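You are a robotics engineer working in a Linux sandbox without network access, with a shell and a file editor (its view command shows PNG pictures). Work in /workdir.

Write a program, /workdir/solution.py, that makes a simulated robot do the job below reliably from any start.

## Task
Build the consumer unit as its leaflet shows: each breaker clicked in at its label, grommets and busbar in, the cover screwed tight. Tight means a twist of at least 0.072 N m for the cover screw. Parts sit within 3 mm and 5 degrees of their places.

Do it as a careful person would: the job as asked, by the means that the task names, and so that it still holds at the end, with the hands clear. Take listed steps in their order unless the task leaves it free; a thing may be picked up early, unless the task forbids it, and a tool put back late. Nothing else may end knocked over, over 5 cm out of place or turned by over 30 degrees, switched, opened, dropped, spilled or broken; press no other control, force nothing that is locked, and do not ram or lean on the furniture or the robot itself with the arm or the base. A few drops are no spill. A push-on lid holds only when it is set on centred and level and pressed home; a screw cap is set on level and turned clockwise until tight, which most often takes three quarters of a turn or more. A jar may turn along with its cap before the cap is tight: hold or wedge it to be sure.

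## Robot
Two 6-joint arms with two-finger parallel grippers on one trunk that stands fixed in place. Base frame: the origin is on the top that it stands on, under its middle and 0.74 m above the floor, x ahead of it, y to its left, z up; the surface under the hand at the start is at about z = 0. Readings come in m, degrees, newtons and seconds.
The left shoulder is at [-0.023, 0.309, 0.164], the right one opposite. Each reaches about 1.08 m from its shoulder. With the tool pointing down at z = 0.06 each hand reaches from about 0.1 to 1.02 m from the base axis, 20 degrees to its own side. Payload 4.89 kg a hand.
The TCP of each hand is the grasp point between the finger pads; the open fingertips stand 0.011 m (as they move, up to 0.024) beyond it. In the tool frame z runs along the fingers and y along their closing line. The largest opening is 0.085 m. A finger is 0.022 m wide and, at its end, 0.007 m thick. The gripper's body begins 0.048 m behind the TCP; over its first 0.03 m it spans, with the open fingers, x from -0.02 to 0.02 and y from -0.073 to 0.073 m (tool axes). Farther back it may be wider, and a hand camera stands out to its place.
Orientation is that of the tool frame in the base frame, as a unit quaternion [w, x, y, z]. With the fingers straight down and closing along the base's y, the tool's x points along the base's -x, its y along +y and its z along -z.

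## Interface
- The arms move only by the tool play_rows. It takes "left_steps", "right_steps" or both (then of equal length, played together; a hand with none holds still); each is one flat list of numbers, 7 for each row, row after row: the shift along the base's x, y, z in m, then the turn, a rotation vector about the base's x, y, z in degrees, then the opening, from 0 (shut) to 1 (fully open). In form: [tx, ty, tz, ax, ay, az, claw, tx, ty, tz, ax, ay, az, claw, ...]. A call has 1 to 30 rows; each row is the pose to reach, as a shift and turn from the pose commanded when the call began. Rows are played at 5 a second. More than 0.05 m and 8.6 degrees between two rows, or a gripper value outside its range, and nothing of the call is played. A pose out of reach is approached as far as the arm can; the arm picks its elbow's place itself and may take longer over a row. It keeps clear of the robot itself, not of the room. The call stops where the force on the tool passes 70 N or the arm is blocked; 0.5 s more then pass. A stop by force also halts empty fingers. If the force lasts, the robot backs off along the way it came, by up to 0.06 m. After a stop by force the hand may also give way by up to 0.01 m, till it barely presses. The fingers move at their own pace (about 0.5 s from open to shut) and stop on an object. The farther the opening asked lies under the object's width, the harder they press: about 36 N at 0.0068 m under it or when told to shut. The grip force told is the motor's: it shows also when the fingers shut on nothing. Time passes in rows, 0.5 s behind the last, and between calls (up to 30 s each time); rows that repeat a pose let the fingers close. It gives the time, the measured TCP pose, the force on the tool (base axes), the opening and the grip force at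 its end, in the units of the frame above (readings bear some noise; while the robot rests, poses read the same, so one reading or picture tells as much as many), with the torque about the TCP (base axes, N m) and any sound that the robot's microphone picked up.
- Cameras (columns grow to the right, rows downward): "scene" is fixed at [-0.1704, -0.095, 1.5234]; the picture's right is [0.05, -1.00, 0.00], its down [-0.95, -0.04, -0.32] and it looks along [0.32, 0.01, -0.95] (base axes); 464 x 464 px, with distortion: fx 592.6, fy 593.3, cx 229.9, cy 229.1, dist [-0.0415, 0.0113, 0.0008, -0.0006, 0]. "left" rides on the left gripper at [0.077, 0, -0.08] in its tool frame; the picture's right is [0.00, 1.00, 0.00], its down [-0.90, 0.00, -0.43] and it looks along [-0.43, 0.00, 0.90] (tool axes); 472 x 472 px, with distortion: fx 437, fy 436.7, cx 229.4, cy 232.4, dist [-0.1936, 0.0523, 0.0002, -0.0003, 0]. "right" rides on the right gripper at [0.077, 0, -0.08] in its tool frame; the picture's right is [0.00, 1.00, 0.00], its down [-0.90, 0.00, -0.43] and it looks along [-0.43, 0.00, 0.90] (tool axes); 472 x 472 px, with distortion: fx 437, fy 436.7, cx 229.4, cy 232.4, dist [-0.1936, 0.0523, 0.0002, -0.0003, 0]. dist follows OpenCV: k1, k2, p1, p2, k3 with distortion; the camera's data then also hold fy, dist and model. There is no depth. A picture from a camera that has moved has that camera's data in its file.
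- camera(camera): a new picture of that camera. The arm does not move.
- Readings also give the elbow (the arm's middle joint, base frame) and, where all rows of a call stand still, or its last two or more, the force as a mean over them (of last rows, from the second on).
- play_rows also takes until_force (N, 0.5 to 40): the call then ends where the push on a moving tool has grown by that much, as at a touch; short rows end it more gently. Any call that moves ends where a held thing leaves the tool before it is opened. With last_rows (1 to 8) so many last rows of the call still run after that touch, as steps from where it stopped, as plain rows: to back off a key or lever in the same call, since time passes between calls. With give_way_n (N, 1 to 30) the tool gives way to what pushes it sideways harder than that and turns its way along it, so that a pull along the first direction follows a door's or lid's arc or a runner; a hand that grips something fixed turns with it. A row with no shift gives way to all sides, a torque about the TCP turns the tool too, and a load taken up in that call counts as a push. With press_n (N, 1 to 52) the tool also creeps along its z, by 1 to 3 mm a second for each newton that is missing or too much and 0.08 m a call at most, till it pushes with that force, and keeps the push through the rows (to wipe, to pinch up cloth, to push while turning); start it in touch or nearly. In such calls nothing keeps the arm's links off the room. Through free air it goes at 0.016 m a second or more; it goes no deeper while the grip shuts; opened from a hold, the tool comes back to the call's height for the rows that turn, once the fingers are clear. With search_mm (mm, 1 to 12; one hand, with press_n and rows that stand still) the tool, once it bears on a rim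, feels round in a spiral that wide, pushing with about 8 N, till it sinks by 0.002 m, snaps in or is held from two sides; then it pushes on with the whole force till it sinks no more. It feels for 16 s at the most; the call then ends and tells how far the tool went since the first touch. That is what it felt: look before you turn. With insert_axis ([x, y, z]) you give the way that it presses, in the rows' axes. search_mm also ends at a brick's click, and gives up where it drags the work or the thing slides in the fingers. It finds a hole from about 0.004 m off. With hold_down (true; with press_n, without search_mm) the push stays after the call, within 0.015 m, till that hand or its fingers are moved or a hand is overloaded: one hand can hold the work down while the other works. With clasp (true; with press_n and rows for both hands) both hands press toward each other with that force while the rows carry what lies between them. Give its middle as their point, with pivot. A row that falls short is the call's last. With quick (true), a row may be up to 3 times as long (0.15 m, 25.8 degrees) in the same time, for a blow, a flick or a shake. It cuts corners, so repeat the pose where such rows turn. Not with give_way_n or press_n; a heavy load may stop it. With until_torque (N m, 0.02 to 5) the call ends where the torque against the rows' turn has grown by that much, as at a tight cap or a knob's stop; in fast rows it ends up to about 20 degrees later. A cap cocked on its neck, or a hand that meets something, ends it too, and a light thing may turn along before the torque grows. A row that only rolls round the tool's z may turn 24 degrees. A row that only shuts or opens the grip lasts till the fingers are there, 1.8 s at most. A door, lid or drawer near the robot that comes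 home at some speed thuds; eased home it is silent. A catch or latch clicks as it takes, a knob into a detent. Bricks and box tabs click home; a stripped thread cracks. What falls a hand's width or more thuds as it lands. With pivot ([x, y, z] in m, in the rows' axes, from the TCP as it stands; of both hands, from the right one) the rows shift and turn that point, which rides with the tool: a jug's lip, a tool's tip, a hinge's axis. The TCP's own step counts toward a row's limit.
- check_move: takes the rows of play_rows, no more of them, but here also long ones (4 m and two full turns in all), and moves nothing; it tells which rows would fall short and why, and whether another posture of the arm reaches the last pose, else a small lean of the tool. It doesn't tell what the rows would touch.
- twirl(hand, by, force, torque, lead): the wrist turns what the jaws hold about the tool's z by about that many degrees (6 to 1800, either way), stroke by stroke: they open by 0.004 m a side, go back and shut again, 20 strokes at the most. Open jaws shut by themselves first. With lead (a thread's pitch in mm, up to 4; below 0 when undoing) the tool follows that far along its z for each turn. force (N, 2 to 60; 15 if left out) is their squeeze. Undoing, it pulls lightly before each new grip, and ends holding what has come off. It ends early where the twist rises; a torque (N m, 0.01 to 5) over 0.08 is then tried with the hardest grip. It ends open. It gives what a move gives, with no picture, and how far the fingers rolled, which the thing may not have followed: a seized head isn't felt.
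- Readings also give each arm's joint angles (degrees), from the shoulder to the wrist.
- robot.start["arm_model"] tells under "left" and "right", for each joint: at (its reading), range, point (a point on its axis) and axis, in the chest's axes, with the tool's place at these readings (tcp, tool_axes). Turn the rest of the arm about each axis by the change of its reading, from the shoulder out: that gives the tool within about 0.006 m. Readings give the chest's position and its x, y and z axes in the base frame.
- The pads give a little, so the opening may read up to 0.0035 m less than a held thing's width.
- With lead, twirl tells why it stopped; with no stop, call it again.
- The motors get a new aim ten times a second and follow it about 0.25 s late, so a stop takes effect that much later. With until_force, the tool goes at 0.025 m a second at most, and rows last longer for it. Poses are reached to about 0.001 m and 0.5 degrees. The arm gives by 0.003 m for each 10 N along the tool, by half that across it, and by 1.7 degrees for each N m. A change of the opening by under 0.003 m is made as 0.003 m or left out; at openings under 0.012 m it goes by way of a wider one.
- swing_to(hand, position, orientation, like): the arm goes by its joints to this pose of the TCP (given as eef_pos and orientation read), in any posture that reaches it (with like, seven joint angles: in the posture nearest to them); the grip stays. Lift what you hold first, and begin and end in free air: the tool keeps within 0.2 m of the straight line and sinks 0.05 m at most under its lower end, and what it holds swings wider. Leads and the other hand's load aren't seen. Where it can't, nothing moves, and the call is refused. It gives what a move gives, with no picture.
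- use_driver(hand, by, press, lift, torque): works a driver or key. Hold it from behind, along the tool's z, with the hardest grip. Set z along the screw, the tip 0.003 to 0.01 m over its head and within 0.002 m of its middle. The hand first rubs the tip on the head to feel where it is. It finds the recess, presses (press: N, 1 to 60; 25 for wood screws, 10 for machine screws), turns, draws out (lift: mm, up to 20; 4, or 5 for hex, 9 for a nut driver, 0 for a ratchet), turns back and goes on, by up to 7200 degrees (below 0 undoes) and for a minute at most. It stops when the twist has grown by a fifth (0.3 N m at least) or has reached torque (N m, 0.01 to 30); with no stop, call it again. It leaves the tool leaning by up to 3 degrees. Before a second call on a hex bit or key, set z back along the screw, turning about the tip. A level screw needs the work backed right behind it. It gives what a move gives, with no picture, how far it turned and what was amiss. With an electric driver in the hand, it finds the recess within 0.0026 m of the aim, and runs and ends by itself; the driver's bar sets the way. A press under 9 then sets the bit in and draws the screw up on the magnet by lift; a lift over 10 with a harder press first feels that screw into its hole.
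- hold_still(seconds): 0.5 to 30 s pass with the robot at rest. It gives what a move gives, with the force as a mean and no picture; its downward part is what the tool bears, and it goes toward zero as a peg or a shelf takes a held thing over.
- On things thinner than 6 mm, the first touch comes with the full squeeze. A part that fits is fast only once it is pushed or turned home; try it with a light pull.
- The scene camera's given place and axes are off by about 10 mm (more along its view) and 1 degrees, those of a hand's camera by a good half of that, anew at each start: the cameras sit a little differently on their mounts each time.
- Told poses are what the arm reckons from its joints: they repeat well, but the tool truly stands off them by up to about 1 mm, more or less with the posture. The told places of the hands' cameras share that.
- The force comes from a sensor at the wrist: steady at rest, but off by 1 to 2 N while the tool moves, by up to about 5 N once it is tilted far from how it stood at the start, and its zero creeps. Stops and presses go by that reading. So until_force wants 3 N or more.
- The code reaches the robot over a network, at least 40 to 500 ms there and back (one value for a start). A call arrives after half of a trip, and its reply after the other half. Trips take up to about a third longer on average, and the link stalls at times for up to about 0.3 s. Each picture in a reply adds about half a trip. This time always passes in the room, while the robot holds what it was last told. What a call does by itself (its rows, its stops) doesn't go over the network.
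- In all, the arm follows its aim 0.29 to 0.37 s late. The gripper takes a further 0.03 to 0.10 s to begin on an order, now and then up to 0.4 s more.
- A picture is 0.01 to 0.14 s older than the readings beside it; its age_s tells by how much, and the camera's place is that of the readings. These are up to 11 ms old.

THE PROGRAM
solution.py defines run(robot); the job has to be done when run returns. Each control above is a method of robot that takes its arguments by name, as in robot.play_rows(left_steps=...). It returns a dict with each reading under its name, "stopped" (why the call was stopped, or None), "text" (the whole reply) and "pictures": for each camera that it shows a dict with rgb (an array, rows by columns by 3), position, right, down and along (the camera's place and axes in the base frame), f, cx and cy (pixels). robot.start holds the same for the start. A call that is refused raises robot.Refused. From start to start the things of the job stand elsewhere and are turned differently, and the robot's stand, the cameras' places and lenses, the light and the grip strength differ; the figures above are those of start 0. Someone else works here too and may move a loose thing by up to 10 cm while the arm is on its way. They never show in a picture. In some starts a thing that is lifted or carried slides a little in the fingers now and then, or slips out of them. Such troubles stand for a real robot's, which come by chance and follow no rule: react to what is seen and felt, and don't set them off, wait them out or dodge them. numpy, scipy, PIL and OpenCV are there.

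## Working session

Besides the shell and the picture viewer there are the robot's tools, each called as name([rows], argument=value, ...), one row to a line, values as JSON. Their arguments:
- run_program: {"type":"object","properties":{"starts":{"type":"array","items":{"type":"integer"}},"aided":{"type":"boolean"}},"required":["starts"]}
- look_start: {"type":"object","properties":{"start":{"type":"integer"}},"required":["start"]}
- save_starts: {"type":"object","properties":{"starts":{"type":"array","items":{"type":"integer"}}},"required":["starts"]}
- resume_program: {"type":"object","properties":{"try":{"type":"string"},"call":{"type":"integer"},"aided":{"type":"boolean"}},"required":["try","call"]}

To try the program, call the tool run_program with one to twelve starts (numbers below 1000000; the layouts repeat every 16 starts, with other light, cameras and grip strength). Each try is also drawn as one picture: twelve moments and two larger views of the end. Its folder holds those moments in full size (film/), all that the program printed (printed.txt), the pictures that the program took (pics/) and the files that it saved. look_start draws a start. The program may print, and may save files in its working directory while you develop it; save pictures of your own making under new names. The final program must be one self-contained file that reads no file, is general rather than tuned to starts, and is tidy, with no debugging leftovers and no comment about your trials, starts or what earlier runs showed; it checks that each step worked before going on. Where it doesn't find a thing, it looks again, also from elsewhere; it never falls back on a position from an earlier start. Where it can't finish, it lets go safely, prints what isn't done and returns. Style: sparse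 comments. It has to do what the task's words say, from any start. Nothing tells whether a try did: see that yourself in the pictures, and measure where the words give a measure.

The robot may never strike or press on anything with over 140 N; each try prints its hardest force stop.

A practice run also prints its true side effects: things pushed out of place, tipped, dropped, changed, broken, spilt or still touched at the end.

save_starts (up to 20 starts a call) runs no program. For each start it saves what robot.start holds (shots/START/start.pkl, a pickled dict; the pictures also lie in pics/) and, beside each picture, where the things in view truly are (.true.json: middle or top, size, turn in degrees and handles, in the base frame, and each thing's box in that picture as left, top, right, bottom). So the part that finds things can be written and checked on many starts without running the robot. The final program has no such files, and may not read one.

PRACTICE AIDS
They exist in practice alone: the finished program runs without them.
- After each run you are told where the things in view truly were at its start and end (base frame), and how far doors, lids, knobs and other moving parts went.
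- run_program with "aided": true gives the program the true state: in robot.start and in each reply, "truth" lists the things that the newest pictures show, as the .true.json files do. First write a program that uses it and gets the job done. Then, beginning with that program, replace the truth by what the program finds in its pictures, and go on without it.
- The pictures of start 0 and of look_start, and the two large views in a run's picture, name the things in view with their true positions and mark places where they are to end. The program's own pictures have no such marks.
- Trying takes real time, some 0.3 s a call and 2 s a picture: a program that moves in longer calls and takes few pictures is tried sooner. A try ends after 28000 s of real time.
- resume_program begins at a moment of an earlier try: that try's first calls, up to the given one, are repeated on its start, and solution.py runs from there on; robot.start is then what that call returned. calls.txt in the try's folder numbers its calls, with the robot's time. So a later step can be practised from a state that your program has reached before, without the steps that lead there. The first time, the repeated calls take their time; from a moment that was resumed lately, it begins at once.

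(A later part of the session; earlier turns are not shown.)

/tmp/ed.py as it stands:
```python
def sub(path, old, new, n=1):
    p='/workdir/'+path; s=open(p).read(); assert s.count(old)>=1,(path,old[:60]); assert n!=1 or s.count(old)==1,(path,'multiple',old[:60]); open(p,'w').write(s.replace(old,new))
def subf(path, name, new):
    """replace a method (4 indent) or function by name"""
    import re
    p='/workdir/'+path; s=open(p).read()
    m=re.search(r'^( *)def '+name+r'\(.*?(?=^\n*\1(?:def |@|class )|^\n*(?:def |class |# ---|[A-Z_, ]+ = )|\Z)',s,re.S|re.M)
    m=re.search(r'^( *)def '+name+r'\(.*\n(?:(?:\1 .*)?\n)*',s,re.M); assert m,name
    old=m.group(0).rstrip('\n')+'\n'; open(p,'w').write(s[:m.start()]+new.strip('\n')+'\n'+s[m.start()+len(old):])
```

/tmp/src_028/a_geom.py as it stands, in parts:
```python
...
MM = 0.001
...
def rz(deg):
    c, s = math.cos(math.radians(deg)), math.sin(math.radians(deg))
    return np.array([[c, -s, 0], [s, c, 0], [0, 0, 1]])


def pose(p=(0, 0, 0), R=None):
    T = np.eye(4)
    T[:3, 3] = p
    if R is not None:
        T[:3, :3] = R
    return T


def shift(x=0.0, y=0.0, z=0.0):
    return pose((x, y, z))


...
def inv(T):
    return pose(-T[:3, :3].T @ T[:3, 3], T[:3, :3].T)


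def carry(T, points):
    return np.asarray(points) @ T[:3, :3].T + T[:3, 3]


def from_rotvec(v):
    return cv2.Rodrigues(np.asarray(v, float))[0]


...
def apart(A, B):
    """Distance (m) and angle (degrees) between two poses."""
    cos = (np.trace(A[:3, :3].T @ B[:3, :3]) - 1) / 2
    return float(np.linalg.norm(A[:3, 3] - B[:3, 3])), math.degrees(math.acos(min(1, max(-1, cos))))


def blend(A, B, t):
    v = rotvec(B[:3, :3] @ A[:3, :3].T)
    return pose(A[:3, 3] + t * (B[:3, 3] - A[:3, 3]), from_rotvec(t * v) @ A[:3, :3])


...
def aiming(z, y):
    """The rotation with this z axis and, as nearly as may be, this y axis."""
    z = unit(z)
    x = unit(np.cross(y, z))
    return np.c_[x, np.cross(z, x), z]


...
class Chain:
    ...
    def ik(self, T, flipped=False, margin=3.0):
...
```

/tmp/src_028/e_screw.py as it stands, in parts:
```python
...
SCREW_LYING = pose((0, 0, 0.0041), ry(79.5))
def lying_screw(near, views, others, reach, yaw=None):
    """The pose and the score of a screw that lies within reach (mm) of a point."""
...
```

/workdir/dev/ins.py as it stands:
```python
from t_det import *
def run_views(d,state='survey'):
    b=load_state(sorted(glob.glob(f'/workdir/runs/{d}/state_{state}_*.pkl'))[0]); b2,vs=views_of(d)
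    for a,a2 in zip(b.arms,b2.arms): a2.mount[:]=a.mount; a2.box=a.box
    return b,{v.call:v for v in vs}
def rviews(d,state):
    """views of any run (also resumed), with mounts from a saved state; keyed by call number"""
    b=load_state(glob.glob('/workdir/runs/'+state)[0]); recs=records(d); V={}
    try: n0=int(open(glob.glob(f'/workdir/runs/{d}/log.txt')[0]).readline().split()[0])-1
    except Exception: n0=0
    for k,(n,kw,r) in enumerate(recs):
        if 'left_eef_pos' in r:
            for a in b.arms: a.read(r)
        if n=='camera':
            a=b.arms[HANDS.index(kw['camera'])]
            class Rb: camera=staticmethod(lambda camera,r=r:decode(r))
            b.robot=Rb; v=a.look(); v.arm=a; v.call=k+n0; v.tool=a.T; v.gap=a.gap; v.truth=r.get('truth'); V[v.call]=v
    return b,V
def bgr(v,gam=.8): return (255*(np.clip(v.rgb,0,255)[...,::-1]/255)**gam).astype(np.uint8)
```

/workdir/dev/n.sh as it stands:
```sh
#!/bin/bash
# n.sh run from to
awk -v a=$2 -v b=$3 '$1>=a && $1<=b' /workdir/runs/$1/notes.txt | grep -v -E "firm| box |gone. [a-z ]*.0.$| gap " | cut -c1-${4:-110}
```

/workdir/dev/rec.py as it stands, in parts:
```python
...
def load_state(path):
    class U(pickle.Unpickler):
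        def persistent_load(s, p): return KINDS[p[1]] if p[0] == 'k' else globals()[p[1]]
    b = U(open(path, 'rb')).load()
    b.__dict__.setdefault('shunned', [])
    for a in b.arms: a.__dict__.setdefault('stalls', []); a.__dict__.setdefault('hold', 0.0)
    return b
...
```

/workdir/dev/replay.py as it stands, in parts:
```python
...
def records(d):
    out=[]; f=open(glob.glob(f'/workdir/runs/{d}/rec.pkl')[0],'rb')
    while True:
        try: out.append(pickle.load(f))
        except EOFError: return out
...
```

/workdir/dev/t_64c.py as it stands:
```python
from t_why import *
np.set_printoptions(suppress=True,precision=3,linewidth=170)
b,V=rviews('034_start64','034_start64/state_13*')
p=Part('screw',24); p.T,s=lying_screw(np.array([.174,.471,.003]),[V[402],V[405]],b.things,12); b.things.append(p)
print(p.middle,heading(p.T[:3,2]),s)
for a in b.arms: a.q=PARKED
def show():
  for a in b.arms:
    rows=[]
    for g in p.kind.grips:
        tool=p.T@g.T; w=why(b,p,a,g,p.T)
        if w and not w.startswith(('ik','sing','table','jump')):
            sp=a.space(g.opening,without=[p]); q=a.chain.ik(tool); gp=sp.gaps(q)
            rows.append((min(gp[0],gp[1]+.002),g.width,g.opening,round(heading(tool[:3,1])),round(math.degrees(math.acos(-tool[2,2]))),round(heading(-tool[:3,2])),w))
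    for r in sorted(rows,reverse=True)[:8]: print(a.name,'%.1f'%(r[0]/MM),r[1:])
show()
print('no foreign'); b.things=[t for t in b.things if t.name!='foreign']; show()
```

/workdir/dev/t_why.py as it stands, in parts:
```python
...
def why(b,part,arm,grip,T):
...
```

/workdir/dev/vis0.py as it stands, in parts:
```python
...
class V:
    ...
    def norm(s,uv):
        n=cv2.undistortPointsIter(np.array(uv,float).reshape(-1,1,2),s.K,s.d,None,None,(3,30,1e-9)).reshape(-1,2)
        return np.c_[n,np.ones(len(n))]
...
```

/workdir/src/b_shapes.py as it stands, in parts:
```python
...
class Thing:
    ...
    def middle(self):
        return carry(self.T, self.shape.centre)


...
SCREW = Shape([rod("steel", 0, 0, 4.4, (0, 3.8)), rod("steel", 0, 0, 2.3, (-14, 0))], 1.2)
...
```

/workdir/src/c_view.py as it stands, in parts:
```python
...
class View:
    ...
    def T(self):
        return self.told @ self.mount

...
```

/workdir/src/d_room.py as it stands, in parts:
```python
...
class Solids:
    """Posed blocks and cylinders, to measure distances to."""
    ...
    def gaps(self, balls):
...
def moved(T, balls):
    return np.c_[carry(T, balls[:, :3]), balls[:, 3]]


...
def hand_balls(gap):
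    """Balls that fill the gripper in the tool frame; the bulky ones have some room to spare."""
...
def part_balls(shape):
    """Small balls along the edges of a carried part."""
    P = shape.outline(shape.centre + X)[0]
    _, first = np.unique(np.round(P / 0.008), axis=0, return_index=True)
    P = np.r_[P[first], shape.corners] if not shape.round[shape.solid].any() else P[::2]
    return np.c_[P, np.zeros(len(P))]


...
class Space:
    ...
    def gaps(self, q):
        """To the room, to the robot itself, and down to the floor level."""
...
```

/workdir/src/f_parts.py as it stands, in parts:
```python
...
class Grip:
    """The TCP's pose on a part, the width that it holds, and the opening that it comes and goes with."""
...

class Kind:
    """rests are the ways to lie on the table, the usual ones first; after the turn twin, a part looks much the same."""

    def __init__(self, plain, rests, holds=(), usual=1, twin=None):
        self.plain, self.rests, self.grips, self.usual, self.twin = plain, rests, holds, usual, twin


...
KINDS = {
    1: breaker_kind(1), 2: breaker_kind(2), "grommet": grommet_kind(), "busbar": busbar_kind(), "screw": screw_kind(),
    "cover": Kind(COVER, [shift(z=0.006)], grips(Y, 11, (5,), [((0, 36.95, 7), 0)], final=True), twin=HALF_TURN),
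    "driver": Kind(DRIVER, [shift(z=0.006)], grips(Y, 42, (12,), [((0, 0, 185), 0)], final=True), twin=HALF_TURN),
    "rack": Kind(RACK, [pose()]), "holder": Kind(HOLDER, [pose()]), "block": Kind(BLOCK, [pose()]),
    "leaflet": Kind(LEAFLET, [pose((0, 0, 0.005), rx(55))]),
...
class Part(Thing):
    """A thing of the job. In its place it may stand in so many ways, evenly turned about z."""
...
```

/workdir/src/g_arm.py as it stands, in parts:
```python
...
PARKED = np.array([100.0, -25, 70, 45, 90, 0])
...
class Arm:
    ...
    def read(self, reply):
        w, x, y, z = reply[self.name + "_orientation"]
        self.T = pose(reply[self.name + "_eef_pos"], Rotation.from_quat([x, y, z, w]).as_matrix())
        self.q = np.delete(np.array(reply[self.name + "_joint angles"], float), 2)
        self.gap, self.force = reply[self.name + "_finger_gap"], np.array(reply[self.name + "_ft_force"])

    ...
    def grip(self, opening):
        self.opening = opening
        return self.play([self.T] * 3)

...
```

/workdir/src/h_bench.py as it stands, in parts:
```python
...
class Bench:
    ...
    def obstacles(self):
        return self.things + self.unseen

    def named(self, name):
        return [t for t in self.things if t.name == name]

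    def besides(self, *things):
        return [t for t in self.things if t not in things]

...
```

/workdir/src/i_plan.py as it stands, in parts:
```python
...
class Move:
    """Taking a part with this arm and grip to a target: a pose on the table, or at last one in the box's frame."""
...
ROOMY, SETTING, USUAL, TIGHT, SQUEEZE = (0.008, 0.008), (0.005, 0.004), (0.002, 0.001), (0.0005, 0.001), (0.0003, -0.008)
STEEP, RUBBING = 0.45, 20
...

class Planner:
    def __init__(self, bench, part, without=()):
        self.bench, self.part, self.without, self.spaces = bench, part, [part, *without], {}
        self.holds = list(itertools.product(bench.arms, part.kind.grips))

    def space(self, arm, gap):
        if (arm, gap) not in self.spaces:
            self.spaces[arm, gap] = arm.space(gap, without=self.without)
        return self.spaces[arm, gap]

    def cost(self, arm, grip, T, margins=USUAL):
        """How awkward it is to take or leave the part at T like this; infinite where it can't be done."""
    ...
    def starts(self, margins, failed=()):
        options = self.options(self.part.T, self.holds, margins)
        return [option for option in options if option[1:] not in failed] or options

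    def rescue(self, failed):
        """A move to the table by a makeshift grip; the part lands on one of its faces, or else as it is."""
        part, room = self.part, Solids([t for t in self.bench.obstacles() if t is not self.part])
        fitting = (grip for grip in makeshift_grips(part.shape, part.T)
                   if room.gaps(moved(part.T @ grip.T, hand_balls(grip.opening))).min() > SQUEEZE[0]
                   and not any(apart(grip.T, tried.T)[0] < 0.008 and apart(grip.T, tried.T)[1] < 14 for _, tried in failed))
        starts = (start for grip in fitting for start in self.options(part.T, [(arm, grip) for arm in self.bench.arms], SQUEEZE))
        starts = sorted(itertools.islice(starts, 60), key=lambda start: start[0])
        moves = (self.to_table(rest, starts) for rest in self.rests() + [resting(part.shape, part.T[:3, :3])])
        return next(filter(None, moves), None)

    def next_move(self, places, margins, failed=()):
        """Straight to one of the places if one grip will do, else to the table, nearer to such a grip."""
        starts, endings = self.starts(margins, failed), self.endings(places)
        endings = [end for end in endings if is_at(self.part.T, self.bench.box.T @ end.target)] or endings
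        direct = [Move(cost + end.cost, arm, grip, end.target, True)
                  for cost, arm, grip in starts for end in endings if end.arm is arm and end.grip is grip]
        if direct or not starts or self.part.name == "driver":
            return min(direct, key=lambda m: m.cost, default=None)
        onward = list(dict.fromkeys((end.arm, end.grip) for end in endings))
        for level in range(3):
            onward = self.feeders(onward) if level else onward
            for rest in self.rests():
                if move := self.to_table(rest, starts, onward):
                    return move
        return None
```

```bash
cd /workdir && export OMP_NUM_THREADS=1 OPENBLAS_NUM_THREADS=1; dev/n.sh 022_start0 346 368; awk '$1>=348 && $1<=358' runs/022_start0/log.txt | cut -c1-150; dev/n.sh 027_start0 346 390;  cd dev; sed -i '1s/.*/from t_why import *\nfrom ins import rviews/' t_64c.py; python3 t_64c.py
```

```text
348 speck [0.17, 0.47, 0.0] 0.76
348 plan screw left False 3.03 0.5
352 locate screw 0.82 [-0.09, -0.51, 0.0] 11.5
355 locate screw 0.77 [-1.91, 1.68, 0.0] 8.0
359 down [-0.02, -0.49, -0.75] 0.27
365 set [0.24, 0.32, -0.75]
367 plan screw left True 0.99 1.0
348 826.1 camera right 0 {'camera': 'right'}    taken
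349 834.8 play_rows right 30 {} [-0.0728, -0.1396, 0.6252] [0.6, -0.2, 0.9] 0.0849 
350 837.1 play_rows right 7 {} [-0.1061, -0.2486, 0.5845] [-0.2, 0.0, 0.7] 0.0849 
351 842.2 play_rows left 20 {} [0.304, 0.3126, 0.1301] [-1.0, 0.1, 0.5] 0.0244 
352 842.2 camera left 0 {'camera': 'left'}    taken
353 845.7 play_rows left 9 {} [0.2295, 0.427, 0.0521] [-0.5, 0.7, 0.6] 0.0244 
354 848.6 play_rows left 10 {'until_force': 6} [0.2001, 0.4514, 0.0309] [-0.4, 0.4, 0.5] 0.0244 
355 848.6 camera left 0 {'camera': 'left'}    taken
356 851.3 play_rows left 5 {'until_force': 6} [0.1866, 0.4589, 0.0231] [-0.7, 0.6, 0.4] 0.0244 
357 853.3 play_rows left 5 {} [0.1864, 0.4597, 0.0255] [-1.0, 0.8, 0.6] 0.0244 
358 855.2 play_rows left 5 {} [0.1863, 0.4597, 0.0252] [-0.8, 1.0, 1.3] 0.0244 
351 speck [0.17, 0.47, 0.0] 0.77
351 plan screw left False 7.0 0.64
355 locate screw 0.77 [-3.2, 3.0, 0.0] 11.5 
357 TROUBLE the left hand fell short
358 plan screw right False 7.83 0.64
362 locate screw 0.76 [2.2, -3.4, 0.0] 8.0 
364 TROUBLE the right hand fell short
365 plan screw left False 7.15 0.5
369 locate screw 0.84 [0.17, -0.17, 0.0] 19.0 
370 plan screw left False 6.07 0.64
372 locate screw 0.72 [-0.01, 1.53, 0.0] 12.5 
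374 TROUBLE the left hand fell short
375 plan screw right False 6.73 0.64
379 locate screw 0.77 [2.2, -1.8, 0.0] 0.0 
381 TROUBLE the right hand fell short
382 plan screw right False 6.59 0.97
385 locate screw 0.79 [-0.76, 2.44, 0.0] 6.5 
387 TROUBLE the right hand fell short
388 plan screw left False 6.89 0.5
[0.176 0.471 0.003] -144.00000000000003 0.7765927415343253
left -3.2 (0.0046, 0.026600000000000002, 51, 60, -39, 'forei-3 rob3')
left -4.4 (0.0046, 0.026600000000000002, 51, 50, -39, 'forei-4 rob-1')
left -4.4 (0.0046, 0.026600000000000002, -129, 50, -39, 'forei-4 rob-1 fl-3')
left -4.8 (0.0046, 0.026600000000000002, 36, 60, -54, 'holde2 rob-7')
left -5.5 (0.0046, 0.026600000000000002, 51, 60, -39, 'forei-5')
left -5.9 (0.0089, 0.0189, 141, 40, 51, 'forei-11 rob-7')
left -5.9 (0.0089, 0.0159, 141, 40, 51, 'forei-11 rob-7')
left -6.0 (0.0046, 0.026600000000000002, 81, 40, -9, 'forei-7')
right -3.1 (0.0046, 0.026600000000000002, 66, 30, -24, 'forei1 rob-5')
right -3.1 (0.0046, 0.026600000000000002, -114, 30, -24, 'forei1 rob-5')
right -3.2 (0.0046, 0.026600000000000002, 51, 60, -39, 'forei-3 rob3')
right -4.4 (0.0046, 0.026600000000000002, 51, 50, -39, 'forei-4 rob-1')
right -4.4 (0.0046, 0.026600000000000002, -129, 50, -39, 'forei-4 rob-1 fl-3')
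right -5.5 (0.0046, 0.026600000000000002, 51, 60, -39, 'forei-5')
right -5.6 (0.0046, 0.026600000000000002, 66, 30, -24, 'forei4 rob-8')
right -5.6 (0.0046, 0.026600000000000002, -114, 30, -24, 'forei4 rob-8')
no foreign
left 21.0 (0.0089, 0.0189, 111, 50, 21, 'unsee-54')
left 21.0 (0.0089, 0.0189, -69, 50, 21, 'unsee-54 fl-3')
left 21.0 (0.0089, 0.0159, 111, 50, 21, 'unsee-54')
left 21.0 (0.0089, 0.0159, -69, 50, 21, 'unsee-54 fl-3')
left 20.6 (0.0089, 0.0189, -69, 40, 21, 'unsee5')
left 20.5 (0.0089, 0.0159, -69, 40, 21, 'unsee5')
left 20.3 (0.0046, 0.026600000000000002, 81, 60, -9, 'unsee13')
left 19.7 (0.0089, 0.0159, 96, 60, 6, 'unsee4')
right 18.0 (0.0046, 0.026600000000000002, 66, 60, -24, 'foot28')
right 16.2 (0.0046, 0.026600000000000002, 66, 60, -24, 'foot26')
right 11.9 (0.0046, 0.026600000000000002, 66, 50, -24, 'foot26')
right 11.9 (0.0046, 0.026600000000000002, -114, 50, -24, 'foot26 fl-3')
right 9.3 (0.0046, 0.026600000000000002, 66, 50, -24, 'foot24')
right 9.3 (0.0046, 0.026600000000000002, -114, 50, -24, 'foot24 fl-3')
right 7.0 (0.0046, 0.026600000000000002, 51, 60, -39, 'cover21')
right 4.8 (0.0046, 0.026600000000000002, 51, 60, -39, 'cover22 rob3')
```

```bash
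cd /workdir && cat runs/0{28,29,30,34}_*/notes.txt | grep TROUBLE | cut -d' ' -f3- | sed -E 's/(oven|hob|socket|fan|lighting) breaker/breaker1/; s/earth leakage breaker|main switch/breaker2/' | sort | uniq -c | sort -rn; dev/n.sh 034_start57 340 375;  dev/n.sh 034_start57 428 475; dev/n.sh 034_start64 128 140; dev/n.sh 034_start60 155 176
```

```text
      6 the breaker2 has moved
      5 the screw has moved
      4 the breaker2 slipped from the fingers
      3 the screw slipped from the fingers
      3 the fingers missed the screw
      2 there is no free way for the right arm
      2 the screw slipped
      2 the right hand fell short
      2 the grommet slipped from the fingers
      2 the breaker1 slipped from the fingers
      2 something is in the way of the breaker2
      1 the left hand fell short
      1 the fingers missed the busbar
      1 the busbar has slid in the fingers
      1 the breaker2 slipped
      1 the breaker1 slipped
      1 the breaker1 has moved
      1 the blanking piece slipped
      1 stopped in row 5 (left hand): the force on the tool passed its limit at 98 N (the readings
      1 stopped in row 4 (right hand): the held thing left the tool; the commanded pose is now the
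      1 stopped in row 23 (left hand): the held thing left the tool; the commanded pose is now the
      1 something is in the way of the cover
      1 something is in the way of the busbar
      1 can't see how the grommet is held
      1 can't see how the breaker2 is held
342    free 0.83
342 locate screw 0.73 [0.0, 0.0, 0.0] 0.0 
345    free 0.74
345 locate screw 0.61 [1.6, -3.6, 0.0] 0.0 
350 down [0.25, 0.29, -0.06] 0.46
352 TROUBLE the fingers missed the screw
357 speck [0.26, 0.36, 0.0] 0.82
357 plan screw left False -0.21 0.97
360    free 0.85
360 locate screw 0.85 [0.0, 0.0, 0.0] 0.0 
363    free 0.69
363 locate screw 0.69 [-0.8, 0.2, 0.0] 0.0 
369 down [0.28, -0.06, -0.97] 0.18
374 set [0.24, 0.08, 0.53]
430    free 0.81
430 locate screw 0.8 [-3.0, 2.8, 0.0] 0.0 
434 down [0.25, -0.44, -0.66] 0.24
436 TROUBLE the fingers missed the screw
443 speck [0.14, 0.31, 0.0] 0.25
455 speck [0.14, 0.29, 0.0] 0.82
455 search 3 [] [0.15, 0.29, 0.0] [-0.98, 0.0, 0.18]
455 plan screw right False 0.25 0.77
460    free 0.85
460 locate screw 0.85 [0.0, 0.0, 0.0] 0.0 
463    free 0.88
463 locate screw 0.87 [1.6, -0.8, 0.0] 0.0 
466 down [0.13, 0.11, 0.04] 0.13
471 set [-0.87, 0.39, 1.54]
131 in hand 0.73 [-0.14, -0.1, -1.02] [0.0, -0.84, 0.23]
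133 set [-0.58, 0.19, 1.11]
135 plan main switch right False -0.21 0.71
135 TROUBLE there is no free way for the right arm
135 plan main switch right False 0.0997 0.71
135 TROUBLE there is no free way for the right arm
135 plan main switch right False -0.77 1.0
137 locate main switch 0.75 [-0.59, 0.22, -0.42] 0.3 
140 locate main switch 0.68 [0.26, -0.38, 0.33] 0.18 
140 down [-0.06, 0.23, -0.29] 0.17
157 locate earth leakage breaker 0.62 [-0.14, -0.2, -0.0] 0.32 
157 down [0.18, 0.28, 0.08] 0.16
162 in hand 0.38 [3.7, -0.4, 5.1] [-0.06, -1.54, 0.11]
162 TROUBLE can't see how the earth leakage breaker is held
165 in hand 0.32 [3.7, 0.0, 6.0] [0.19, -1.18, 0.28]
166 set [0.2, 0.5, 16.9]
174    best ((1, 2), np.float64(0.78), [0.16, -0.171, 0.035])
174 search 3 [] [0.16, -0.17, 0.04] [-0.0, 0.0, 1.0]
174 plan earth leakage breaker right True 0.24 1.0
176 locate earth leakage breaker 0.69 [0.21, -0.02, -0.09] 0.0661 
```

```bash
cd /workdir && grep -H "passed its limit" runs/0{28,29,30,33,34}_*/log.txt | cut -c1-420; f=$(grep -l "passed its limit at 98" runs/0{28,29,30,34}_*/notes.txt); echo $f; c=$(grep "passed its limit" $f | cut -d' ' -f1); d=$(basename $(dirname $f)); dev/n.sh $d $((c-12)) $((c+10)); awk -v a=$((c-8)) -v b=$((c+3)) '$1>=a && $1<=b' runs/$d/log.txt | cut -c1-220
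```

```text
runs/028_start13/log.txt:161 381.1 play_rows left 7 {} [0.1562, -0.1395, 0.0939] [-3.4, -6.1, 4.6] 0.0625 stops so far: 1, the hardest at 98 N | stopped in row 5 (left hand): the force on the tool passed its limit at 98 N (the readings are from after the stop); the commanded pose is now the measured one
runs/028_start13/log.txt:162 382.7 play_rows left 9 {} [0.156, -0.1355, 0.0997] [-2.7, -5.5, 3.6] 0.0625 stops so far: 2, the hardest at 98 N | stopped in row 5 (left hand): the force on the tool passed its limit at 85 N (the readings are from after the stop); the commanded pose is now the measured one
runs/028_start13/notes.txt
150 locate earth leakage breaker 0.76 [-1.29, 0.79, -0.32] 0.18 
153 locate earth leakage breaker 0.64 [-0.04, 0.11, -0.49] 0.21 
153 down [0.61, -0.07, -0.09] 0.29
157 in hand 0.62 [-0.18, -0.32, 0.48] [-0.2, -0.22, 0.1]
159 set [0.4, -0.06, 0.66]
161 TROUBLE stopped in row 5 (left hand): the force on the tool passed its limit at 98 N (the readings
162 plan earth leakage breaker right True 0.24 1.0
165 locate earth leakage breaker 0.67 [0.61, -0.52, -0.34] 0.42 
168 locate earth leakage breaker 0.66 [-0.04, -0.29, -0.05] 0.19 
168 down [0.09, 0.61, 0.07] 0.0861
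153 359.7 camera left 0 {'camera': 'left'}    taken
154 361.5 play_rows left 3 {} [0.1575, -0.2128, 0.0373] [-0.2, 1.6, 0.4] 0.0447 
155 363.7 play_rows left 7 {} [0.1575, -0.2126, 0.1492] [-0.3, 2.4, -1.8] 0.0447 
156 369.3 play_rows left 23 {} [0.1367, -0.1537, 0.1814] [-0.2, -4.4, 1.9] 0.0447 
157 369.3 camera left 0 {'camera': 'left'}    taken
158 374.5 play_rows left 21 {'until_force': 5} [0.1375, -0.1543, 0.0814] [-0.2, -4.8, 1.0] 0.0447 
159 378.0 play_rows left 21 {'until_force': 3} [0.138, -0.1546, 0.0703] [-0.8, -4.9, 3.2] 0.0447 stopped in row 14 (left hand): the force on the tool changed by as much as was asked; the commanded pose now lies on the ro
160 379.6 play_rows left 3 {} [0.138, -0.1546, 0.0703] [-0.5, -4.8, 3.6] 0.0625 
161 381.1 play_rows left 7 {} [0.1562, -0.1395, 0.0939] [-3.4, -6.1, 4.6] 0.0625 stops so far: 1, the hardest at 98 N | stopped in row 5 (left hand): the force on the tool passed its limit at 98 N (the readings are from 
162 382.7 play_rows left 9 {} [0.156, -0.1355, 0.0997] [-2.7, -5.5, 3.6] 0.0625 stops so far: 2, the hardest at 98 N | stopped in row 5 (left hand): the force on the tool passed its limit at 85 N (the readings are from a
163 389.0 play_rows left 25 {} [-0.1058, 0.249, 0.5842] [0.7, 0.3, -0.3] 0.0625 stops so far: 2, the hardest at 98 N
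164 392.9 play_rows right 15 {} [0.12, -0.1628, 0.1526] [0.2, -0.2, 0.6] 0.062 stops so far: 2, the hardest at 98 N
```

```bash
cd /workdir/dev && export OMP_NUM_THREADS=1 OPENBLAS_NUM_THREADS=1; cat > t_fo.py <<'E'
from ins import *
np.set_printoptions(suppress=True,precision=3,linewidth=170)
done={}
for p in ('034','033','030','029','028'):
  for d in sorted(glob.glob(f'/workdir/runs/{p}_*')):
    s=int(d.split('start')[1])%16; st=glob.glob(d+'/state_00*')
    if s in done or not st: continue
    done[s]=d; b=load_state(st[0]); tr={}
    for n,kw,r in records(d.split('/')[-1])[:60]:
        for t in r.get('truth') or []:
            if 'centre' in t: tr[t['name'],tuple(np.round(t['centre'],2))]=t
    own=('breaker','switch','blank','grommet','screw','busbar','consumer','tool block','way bar')
    print(s,[(t.T[:2,3].round(3).tolist(),(t.shape.hi[0,:2]*2/MM).round().tolist()) for t in b.named('foreign')])
    for (n,c),t in tr.items():
        if not any(o in n for o in own) and c[0]<.7 and abs(c[1])<.75 and c[2]>-.01: print('     ',n[:28],np.round(t['centre'],3),np.round(np.array(t['size'])*1000),round(t['yaw']))
E
python3 t_fo.py 2>&1 | head -90
```

```text
9 [([0.636, -0.503], [88.0, 70.0]), ([0.327, 0.588], [138.0, 184.0])]
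      air vent [0.387 0.548 0.052] [34. 34. 66.] -90
      flow meter [0.325 0.55  0.043] [26. 26. 78.] -90
      flow meter [0.265 0.55  0.043] [26. 26. 78.] -90
      flow meter [0.265 0.61  0.043] [26. 26. 78.] -90
      air vent [0.387 0.612 0.052] [34. 34. 66.] -90
10 [([0.609, -0.57], [52.0, 40.0]), ([0.322, 0.536], [191.0, 139.0])]
      air vent [0.387 0.498 0.052] [34. 34. 66.] -90
      flow meter [0.325 0.5   0.043] [26. 26. 78.] -90
      flow meter [0.265 0.5   0.043] [26. 26. 78.] -90
      air vent [0.387 0.562 0.052] [34. 34. 66.] -90
11 [([0.61, -0.564], [74.0, 39.0]), ([0.324, 0.535], [144.0, 178.0])]
      air vent [0.387 0.498 0.052] [34. 34. 66.] -90
      flow meter [0.265 0.5   0.043] [26. 26. 78.] -90
12 [([0.633, -0.55], [88.0, 76.0]), ([0.327, 0.541], [138.0, 184.0])]
      air vent [0.387 0.498 0.052] [34. 34. 66.] -90
      flow meter [0.325 0.5   0.043] [26. 26. 78.] -90
      flow meter [0.265 0.5   0.043] [26. 26. 78.] -90
      air vent [0.387 0.562 0.052] [34. 34. 66.] -90
      flow meter [0.265 0.56  0.043] [26. 26. 78.] -90
13 [([0.63, -0.563], [80.0, 82.0]), ([0.327, 0.532], [138.0, 184.0])]
      air vent [0.387 0.498 0.052] [34. 34. 66.] -90
      flow meter [0.325 0.5   0.043] [26. 26. 78.] -90
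      flow meter [0.265 0.5   0.043] [26. 26. 78.] -90
14 [([0.327, 0.339], [138.0, 184.0])]
      air vent [0.387 0.298 0.052] [34. 34. 66.] -90
      flow meter [0.325 0.3   0.043] [26. 26. 78.] -90
      flow meter [0.265 0.3   0.043] [26. 26. 78.] -90
      flow meter [0.265 0.36  0.043] [26. 26. 78.] -90
      air vent [0.387 0.362 0.052] [34. 34. 66.] -90
15 [([0.324, 0.536], [132.0, 190.0])]
      air vent [0.387 0.498 0.052] [34. 34. 66.] -90
      flow meter [0.265 0.5   0.043] [26. 26. 78.] -90
      flow meter [0.325 0.5   0.043] [26. 26. 78.] -90
      air vent [0.387 0.562 0.052] [34. 34. 66.] -90
0 [([0.633, -0.558], [76.0, 76.0]), ([0.326, 0.539], [138.0, 186.0])]
      air vent [0.387 0.498 0.052] [34. 34. 66.] -90
      flow meter [0.325 0.5   0.043] [26. 26. 78.] -90
      flow meter [0.265 0.5   0.043] [26. 26. 78.] -90
1 [([0.599, -0.567], [44.0, 91.0]), ([0.324, 0.531], [132.0, 190.0])]
      air vent [0.387 0.498 0.052] [34. 34. 66.] -90
      flow meter [0.265 0.5   0.043] [26. 26. 78.] -90
      flow meter [0.325 0.5   0.043] [26. 26. 78.] -90
2 [([0.612, -0.552], [98.0, 58.0]), ([0.321, 0.537], [132.0, 184.0])]
      flow meter [0.325 0.5   0.043] [26. 26. 78.] -90
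      flow meter [0.265 0.5   0.043] [26. 26. 78.] -90
      flow meter [0.325 0.56  0.043] [26. 26. 78.] -90
      flow meter [0.265 0.56  0.043] [26. 26. 78.] -90
      air vent [0.387 0.498 0.052] [34. 34. 66.] -90
      air vent [0.387 0.562 0.052] [34. 34. 66.] -90
3 [([0.639, -0.509], [80.0, 64.0]), ([0.321, 0.586], [138.0, 184.0])]
      air vent [0.387 0.548 0.052] [34. 34. 66.] -90
      flow meter [0.325 0.55  0.043] [26. 26. 78.] -90
      flow meter [0.265 0.55  0.043] [26. 26. 78.] -90
      flow meter [0.265 0.61  0.043] [26. 26. 78.] -90
      flow meter [0.325 0.61  0.043] [26. 26. 78.] -90
      air vent [0.387 0.612 0.052] [34. 34. 66.] -90
4 [([0.624, -0.545], [98.0, 58.0]), ([0.327, 0.538], [188.0, 140.0])]
      air vent [0.387 0.498 0.052] [34. 34. 66.] -90
      flow meter [0.325 0.5   0.043] [26. 26. 78.] -90
      flow meter [0.265 0.5   0.043] [26. 26. 78.] -90
      air vent [0.387 0.562 0.052] [34. 34. 66.] -90
5 [([0.327, 0.532], [132.0, 184.0])]
      air vent [0.387 0.498 0.052] [34. 34. 66.] -90
      flow meter [0.325 0.5   0.043] [26. 26. 78.] -90
      flow meter [0.265 0.5   0.043] [26. 26. 78.] -90
      air vent [0.387 0.562 0.052] [34. 34. 66.] -90
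6 [([0.633, -0.553], [98.0, 76.0]), ([0.327, 0.536], [132.0, 184.0])]
      air vent [0.387 0.498 0.052] [34. 34. 66.] -90
      flow meter [0.265 0.5   0.043] [26. 26. 78.] -90
      flow meter [0.325 0.5   0.043] [26. 26. 78.] -90
8 [([0.63, -0.508], [80.0, 82.0]), ([0.321, 0.587], [138.0, 184.0])]
      air vent [0.387 0.548 0.052] [34. 34. 66.] -90
      flow meter [0.325 0.55  0.043] [26. 26. 78.] -90
      flow meter [0.265 0.55  0.043] [26. 26. 78.] -90
      flow meter [0.265 0.61  0.043] [26. 26. 78.] -90
7 [([0.615, -0.574], [52.0, 52.0]), ([0.327, 0.537], [134.0, 184.0])]
      air vent [0.387 0.498 0.052] [34. 34. 66.] -90
      flow meter [0.325 0.5   0.043] [26. 26. 78.] -90
      flow meter [0.265 0.5   0.043] [26. 26. 78.] -90
      air vent [0.387 0.562 0.052] [34. 34. 66.] -90
      flow meter [0.265 0.56  0.043] [26. 26. 78.] -90
      flow meter [0.325 0.56  0.043] [26. 26. 78.] -90
```

```bash
cd /workdir && export OMP_NUM_THREADS=1 OPENBLAS_NUM_THREADS=1; python3 - <<'E'
exec(open('/tmp/ed.py').read())
sub('src/i_plan.py','''    def next_move(self''','''    def shove(self, failed):
        """A move that rakes the part along the table to a more open spot, with the fingers shut."""
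        part, moves = self.part, []
        room = Solids([t for t in self.bench.obstacles() + self.bench.stands if t is not part])
        balls = moved(part.T, part_balls(part.shape))
        if balls[:, 2].min() > 0.004:
            return None

        def openness(way):
            return min(0.06, room.gaps(np.array([[*part.middle[:2], z, 0.6 * z] for z in (0, 0.03, 0.06)]) + [*way, 0]).min())

        for way in (rz(yaw)[:, 0] for yaw in range(0, 360, 15)):
            runs = list(itertools.takewhile(lambda run: room.gaps(balls + [*run * way, 0]).min() > min(room.gaps(balls).min() - MM, 0.004),
                                            np.arange(0.005, 0.061, 0.005)))
            for run, rake in itertools.product(runs[3::4], rakes(part.shape, part.T, way) if len(runs) > 3 else ()):
                gain = openness(run * way) - openness(0 * way)
                moves += [Move(rake.cost - gain / 0.01, arm, rake, pose(run * way) @ part.T, False) for arm in self.bench.arms if gain > 0.003]
        for move in sorted(moves, key=lambda m: m.cost):
            if is_untried(move.grip, failed) and all(self.cost(move.arm, move.grip, blend(part.T, move.target, t)) < np.inf for t in (0, 1, 0.5)):
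                return move
        return None

    def next_move(self''')
sub('src/i_plan.py','''
                   and not any(apart(grip.T, tried.T)[0] < 0.008 and apart(grip.T, tried.T)[1] < 14 for _, tried in failed))''',''' and is_untried(grip, failed))''')
sub('src/i_plan.py','''class Planner:''','''def is_untried(grip, failed):
    return not any((np.array(apart(grip.T, tried.T)) < [0.008, 14]).all() for _, tried in failed)


class Planner:''')
sub('src/f_parts.py','''class Kind:''','''def rakes(shape, T, way):
    """Shut fingers on the table behind a part, to push or pull it this way."""
    solids, balls, side = Solids([Thing("part", shape, T)]), hand_balls(0), np.cross(Z, way)
    for lean, roll in itertools.product((0, -15, 15, -30, 30, -45, 45), (0, 90, 180, 270)):
        tool = pose(carry(T, shape.centre), aiming(from_rotvec(math.radians(lean) * side) @ -Z, side) @ rz(roll))
        placed = moved(tool, balls)
        tool = shift(z=0.002 - (placed[:, 2] - placed[:, 3]).min()) @ tool
        places = (pose(-back * way) @ tool for back in np.arange(0, 0.1, 0.002))
        tool = next((place for place in places if solids.gaps(moved(place, balls)).min() > 0.003), None)
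        if tool is not None:
            yield Grip(inv(T) @ tool, 0.002, 0, abs(lean) / 40 + 0.3 * (roll % 180 == 0), False)


class Kind:''')
E
cd dev; cat > t_sh.py <<'E'
from ins import *
np.set_printoptions(suppress=True,precision=3,linewidth=170)
b,V=rviews('034_start64','034_start64/state_13*')
p=Part('screw',24); p.T,s=lying_screw(np.array([.174,.471,.003]),[V[402],V[405]],b.things,12); b.things.append(p)
for a in b.arms: a.q=PARKED; a.stalls=[]
for k in range(3):
    t=time.time(); print(len(Planner(b,p).starts(USUAL)))
    m=Planner(b,p).shove([]); tool=p.T@m.grip.T
    print(m.arm.name,m.cost,(m.target-p.T)[:3,3],tool[:3,3]-p.middle,tool[:3,2],tool[:3,1],m.arm.space(0,without=[p]).gaps(m.arm.chain.ik(tool)),time.time()-t); p.T=m.target
E
python3 t_sh.py
```

```text
0Traceback (most recent call last):
  File "/workdir/dev/t_sh.py", line 8, in <module>
    m=Planner(b,p).shove([]); tool=p.T@m.grip.T
                                       ^^^^^^
AttributeError: 'NoneType' object has no attribute 'grip'
```

```bash
cd /workdir/dev && export OMP_NUM_THREADS=1 OPENBLAS_NUM_THREADS=1; cat > t_sh2.py <<'E'
from t_why import *
from ins import rviews
np.set_printoptions(suppress=True,precision=3,linewidth=170)
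b,V=rviews('034_start64','034_start64/state_13*')
p=Part('screw',24); p.T,s=lying_screw(np.array([.174,.471,.003]),[V[402],V[405]],b.things,12); b.things.append(p)
for a in b.arms: a.q=PARKED; a.stalls=[]
room = Solids([t for t in b.obstacles() + b.stands if t is not p])
def openness(way): return min(0.06, room.gaps(np.array([[*p.middle[:2], z, 0.6 * z] for z in (0, 0.03, 0.06)]) + [*way, 0]).min())
print(openness(0*X))
for yaw in range(0,360,15):
    way=rz(yaw)[:,0]; best=[]
    for g in rakes(p.shape,p.T,way):
        for a in b.arms:
            tool=p.T@g.T; q=a.chain.ik(tool,margin=5)
            if q is not None:
                gp=a.space(0,without=[p]).gaps(q); best.append((round(min(gp[:2])/MM),a.name,round(g.cost,2),why(b,p,a,g,p.T)))
    print(yaw,[round(openness(way*r)/MM) for r in (.02,.04,.06)],sorted(best,reverse=True)[:3])
E
python3 t_sh2.py
```

```text
0.013624681638296714
0 [15, 0, -13] [(-13, 'right', 0.75, 'ik.xxx'), (-13, 'right', 0.75, 'ik.xxx'), (-15, 'left', 1.12, 'forei-15 rob-4')]
15 [16, 1, -19] [(-17, 'left', 1.12, 'forei-24 rob-4'), (-17, 'left', 1.12, 'forei-24 rob-4'), (-28, 'left', 1.43, 'forei-29')]
30 [17, 5, -13] [(-12, 'left', 1.12, 'forei-18 rob-4'), (-12, 'left', 1.12, 'forei-18 rob-4'), (-24, 'left', 1.43, 'forei-28')]
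45 [19, 9, -3] [(-7, 'left', 1.12, 'forei-7 rob-5'), (-7, 'left', 1.12, 'forei-7 rob-5'), (-10, 'left', 1.43, 'forei-22 rob-1')]
60 [23, 15, 8] [(-12, 'left', 1.12, 'forei-6 rob-12'), (-12, 'left', 1.12, 'forei-5 rob-12'), (-16, 'left', 1.43, 'forei-10 rob-16')]
75 [27, 22, 18] [(-25, 'left', 1.12, 'forei1 rob-25'), (-25, 'left', 1.12, 'forei-19 rob-25'), (-29, 'right', 0.38, 'foot13 rob-36')]
90 [23, 31, 31] [(-19, 'right', 0.38, 'foot23 rob-19'), (-26, 'right', 1.12, 'cover11 rob-26'), (-28, 'right', 0.75, 'foot21 rob-28')]
105 [18, 25, 35] [(-1, 'right', 1.12, 'holde-1 rob-0'), (-12, 'right', 0.75, 'holde24 rob-12'), (-16, 'right', 0.38, 'forei27 rob-16')]
120 [13, 16, 21] [(6, 'right', 0.75, 'forei19'), (0, 'right', 1.12, 'holde0'), (0, 'right', 1.12, 'holde0')]
135 [8, 5, 6] [(17, 'right', 1.12, 'forei22'), (17, 'left', 1.12, 'forei22'), (11, 'right', 0.75, 'forei12')]
150 [3, -5, -10] [(3, 'right', 0.38, 'forei7 rob3'), (-1, 'right', 1.12, 'forei-1'), (-1, 'left', 1.12, 'forei-1')]
165 [-1, -14, -25] [(1, 'right', 0.68, 'forei8 rob1'), (1, 'right', 0.68, 'forei8 rob1'), (1, 'right', 0.38, 'forei11 rob1')]
180 [-4, -22, -37] [(-4, 'right', 0.68, 'ik.xxx'), (-4, 'right', 0.68, 'ik.xxx'), (-4, 'right', 0.38, 'ik.xxx')]
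195 [-6, -26, -45] [(-28, 'left', 0.75, 'forei-28'), (-28, 'left', 0.75, 'forei-28'), (-29, 'left', 1.05, 'forei-29')]
210 [-6, -26, -46] [(-29, 'left', 1.05, 'forei-29'), (-34, 'right', 0.3, 'ik..xx'), (-34, 'right', 0.3, 'ik..xx')]
225 [-5, -22, -39] [(-15, 'left', 1.05, 'forei-15 rob-5'), (-18, 'left', 0.75, 'forei-24'), (-18, 'left', 0.75, 'forei-24')]
240 [-2, -16, -27] [(-2, 'left', 0.75, 'forei-2 rob-0'), (-7, 'left', 0.75, 'forei-7 rob-0'), (-17, 'left', 1.05, 'forei-17')]
255 [2, -7, -12] [(-9, 'left', 1.12, 'unsee-9'), (-15, 'left', 0.75, 'forei0 rob-15'), (-15, 'left', 0.75, 'forei-2 rob-15')]
270 [7, 3, 3] [(-8, 'left', 1.12, 'unsee-14 rob-8'), (-19, 'left', 1.12, 'forei-19 rob-8'), (-23, 'left', 1.43, 'unsee-13 rob-23')]
285 [12, 14, 19] [(-20, 'right', 1.12, 'holde15 rob-20'), (-20, 'right', 0.38, 'forei9 rob-20'), (-24, 'right', 0.75, 'forei14 rob-24')]
300 [17, 24, 31] [(-3, 'right', 1.12, 'forei2 rob-3'), (-13, 'right', 0.75, 'forei-1 rob-13'), (-17, 'right', 0.38, 'forei8 rob-17')]
315 [21, 17, 20] [(-2, 'right', 1.12, 'forei2 rob-2'), (-2, 'right', 0.75, 'forei-2 rob-2'), (-9, 'right', 1.43, 'forei-9 rob-6')]
330 [18, 10, 10] [(-7, 'right', 1.43, 'forei-10 rob-0'), (-7, 'right', 1.43, 'forei-10 rob-0'), (-7, 'right', 1.05, 'forei9 rob-7')]
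345 [16, 3, -3] [(-3, 'right', 1.43, 'sing'), (-3, 'right', 1.43, 'sing'), (-3, 'left', 1.43, 'forei-8 rob1')]
```

```bash
cd /workdir/dev && export OMP_NUM_THREADS=1 OPENBLAS_NUM_THREADS=1; cat > t_mc.py <<'E'
from ins import *
from collections import Counter
np.set_printoptions(suppress=True,precision=3,linewidth=170)
SCREWS={0:[(.131,.235),(.176,.471)],1:[(.254,.265),(.12,.23)],2:[(.16,.18),(.15,.35)],3:[(.08,.2),(.12,.32)],4:[(.19,.36),(.13,.21)],5:[(.13,.27),(.16,.32)],6:[(.164,.397),(.09,.27)],7:[(.203,.388),(.08,.26)],8:[(.132,.289),(.175,.241)],9:[(.259,.364),(.142,.307)],10:[(.16,.33),(.07,.32)],11:[(.245,.405),(.24,.28)],12:[(.182,.401),(.12,.22)],13:[(.254,.447),(.093,.243)],14:[(.09,.12),(.05,.08)],15:[(.16,.24),(.07,.2)]}
def state(s,k):
    for p in ('034','030','029','028','033'):
        for d in sorted(glob.glob(f'/workdir/runs/{p}_*')):
            if int(d.split('start')[1])%16==s and (f:=glob.glob(d+'/state_%02d*'%k)):
                b=load_state(f[0])
                for a in b.arms: a.q=PARKED; a.stalls=[]
                return b
def level(b,p):
    P=Planner(b,p)
    for name,m in (('usual',USUAL),('squeeze',(.0003,-.002)),('bold',(-.004,-.002))):
        if any(P.cost(a,g,p.T,m)<RUBBING for a,g in P.holds): return name
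def trial(b,p,rng):
    room=Solids([t for t in b.things+b.stands+[t for t in b.unseen if t.name=='foot'] if t is not p]); T0=p.T
    for _ in range(50):
        c=carry(T0,p.shape.centre)*[1,1,0]
        p.T=pose(c+rz(rng.uniform(0,360))@X*rng.uniform(.03,.1),rz(rng.uniform(-180,180) if p.shape is SCREW else rng.uniform(-30,30)))@pose(-c)@T0
        gap=room.gaps(moved(p.T,part_balls(p.shape))).min()
        if gap>.008 and p.middle[0]>-.03: break
    else: p.T=T0; return 'stuck',0,0
    at=p.middle; r=level(b,p)
    if r is None:
        r='none'
        if 'neigh' in sys.argv:
            loose=[t for t in b.besides(p) if isinstance(t,Part) and t.kind.grips and not t.done and t.name!='driver']
            if any(Planner(b,p,[n]).starts(USUAL) for n in sorted(loose,key=lambda t:np.linalg.norm(t.middle-p.middle))[:4]): r='neigh'
        for k in range(2 if r=='none' else 0):
            m=Planner(b,p).shove([])
            if not m: break
            p.T=m.target
            if level(b,p): r='shove%d'%(k+1); break
        if r=='none' and p.shape is not SCREW and Planner(b,p).rescue([]): r='rescue'
    p.T=T0; return r,at,gap
if __name__=='__main__':
  kind=sys.argv[1]; C=Counter(); rng=np.random.default_rng(int(sys.argv[3]))
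  for s in range(16):
    b=state(s,{'screw':13,'grommet':0,'big':3,'busbar':11,'cover':12,'small':5}[kind])
    if b is None: continue
    if kind=='screw':
        parts=[Part('screw',24) for _ in range(2)]
        for p,xy in zip(parts,SCREWS[s]): p.T=pose([*xy,0])@SCREW_LYING
    else: parts=[t for t in b.things if isinstance(t,Part) and not t.done and (t.name==kind or t.kind is KINDS.get({'big':2,'small':1}.get(kind)))]
    for p in parts:
        if kind=='screw': b.things.append(p)
        for _ in range(int(sys.argv[2])):
            r,at,gap=trial(b,p,rng); C[r]+=1
            if r not in('usual','squeeze','neigh'): print(s,p.name,r,at,'%.0f'%(gap/MM),flush=True)
        if kind=='screw': b.things.remove(p)
  print(kind,C)
E
timeout 560 python3 t_mc.py screw 5 1 > /tmp/o1 2>&1 & timeout 560 python3 t_mc.py big 4 1 neigh > /tmp/o2 2>&1; wait; cat /tmp/o1 /tmp/o2
```

```text
0 screw none [0.185 0.517 0.003] 44
3 screw none [0.137 0.373 0.003] 8
6 screw none [0.147 0.465 0.003] 13
7 screw shove1 [0.217 0.47  0.003] 13
11 screw none [0.196 0.49  0.003] 30
13 screw none [0.202 0.498 0.003] 24
screw Counter({'usual': 153, 'none': 5, 'squeeze': 1, 'shove1': 1})
0 main switch rescue [ 0.543 -0.477  0.017] 14
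1 main switch rescue [ 0.158 -0.534  0.016] 25
1 main switch rescue [ 0.238 -0.559  0.016] 97
6 main switch bold [ 0.565 -0.443  0.018] 41
11 main switch shove1 [ 0.548 -0.393  0.018] 26
13 main switch bold [ 0.22  -0.398  0.018] 24
14 earth leakage breaker rescue [ 0.183 -0.39   0.018] 14
big Counter({'usual': 120, 'rescue': 4, 'bold': 2, 'squeeze': 1, 'shove1': 1})
```

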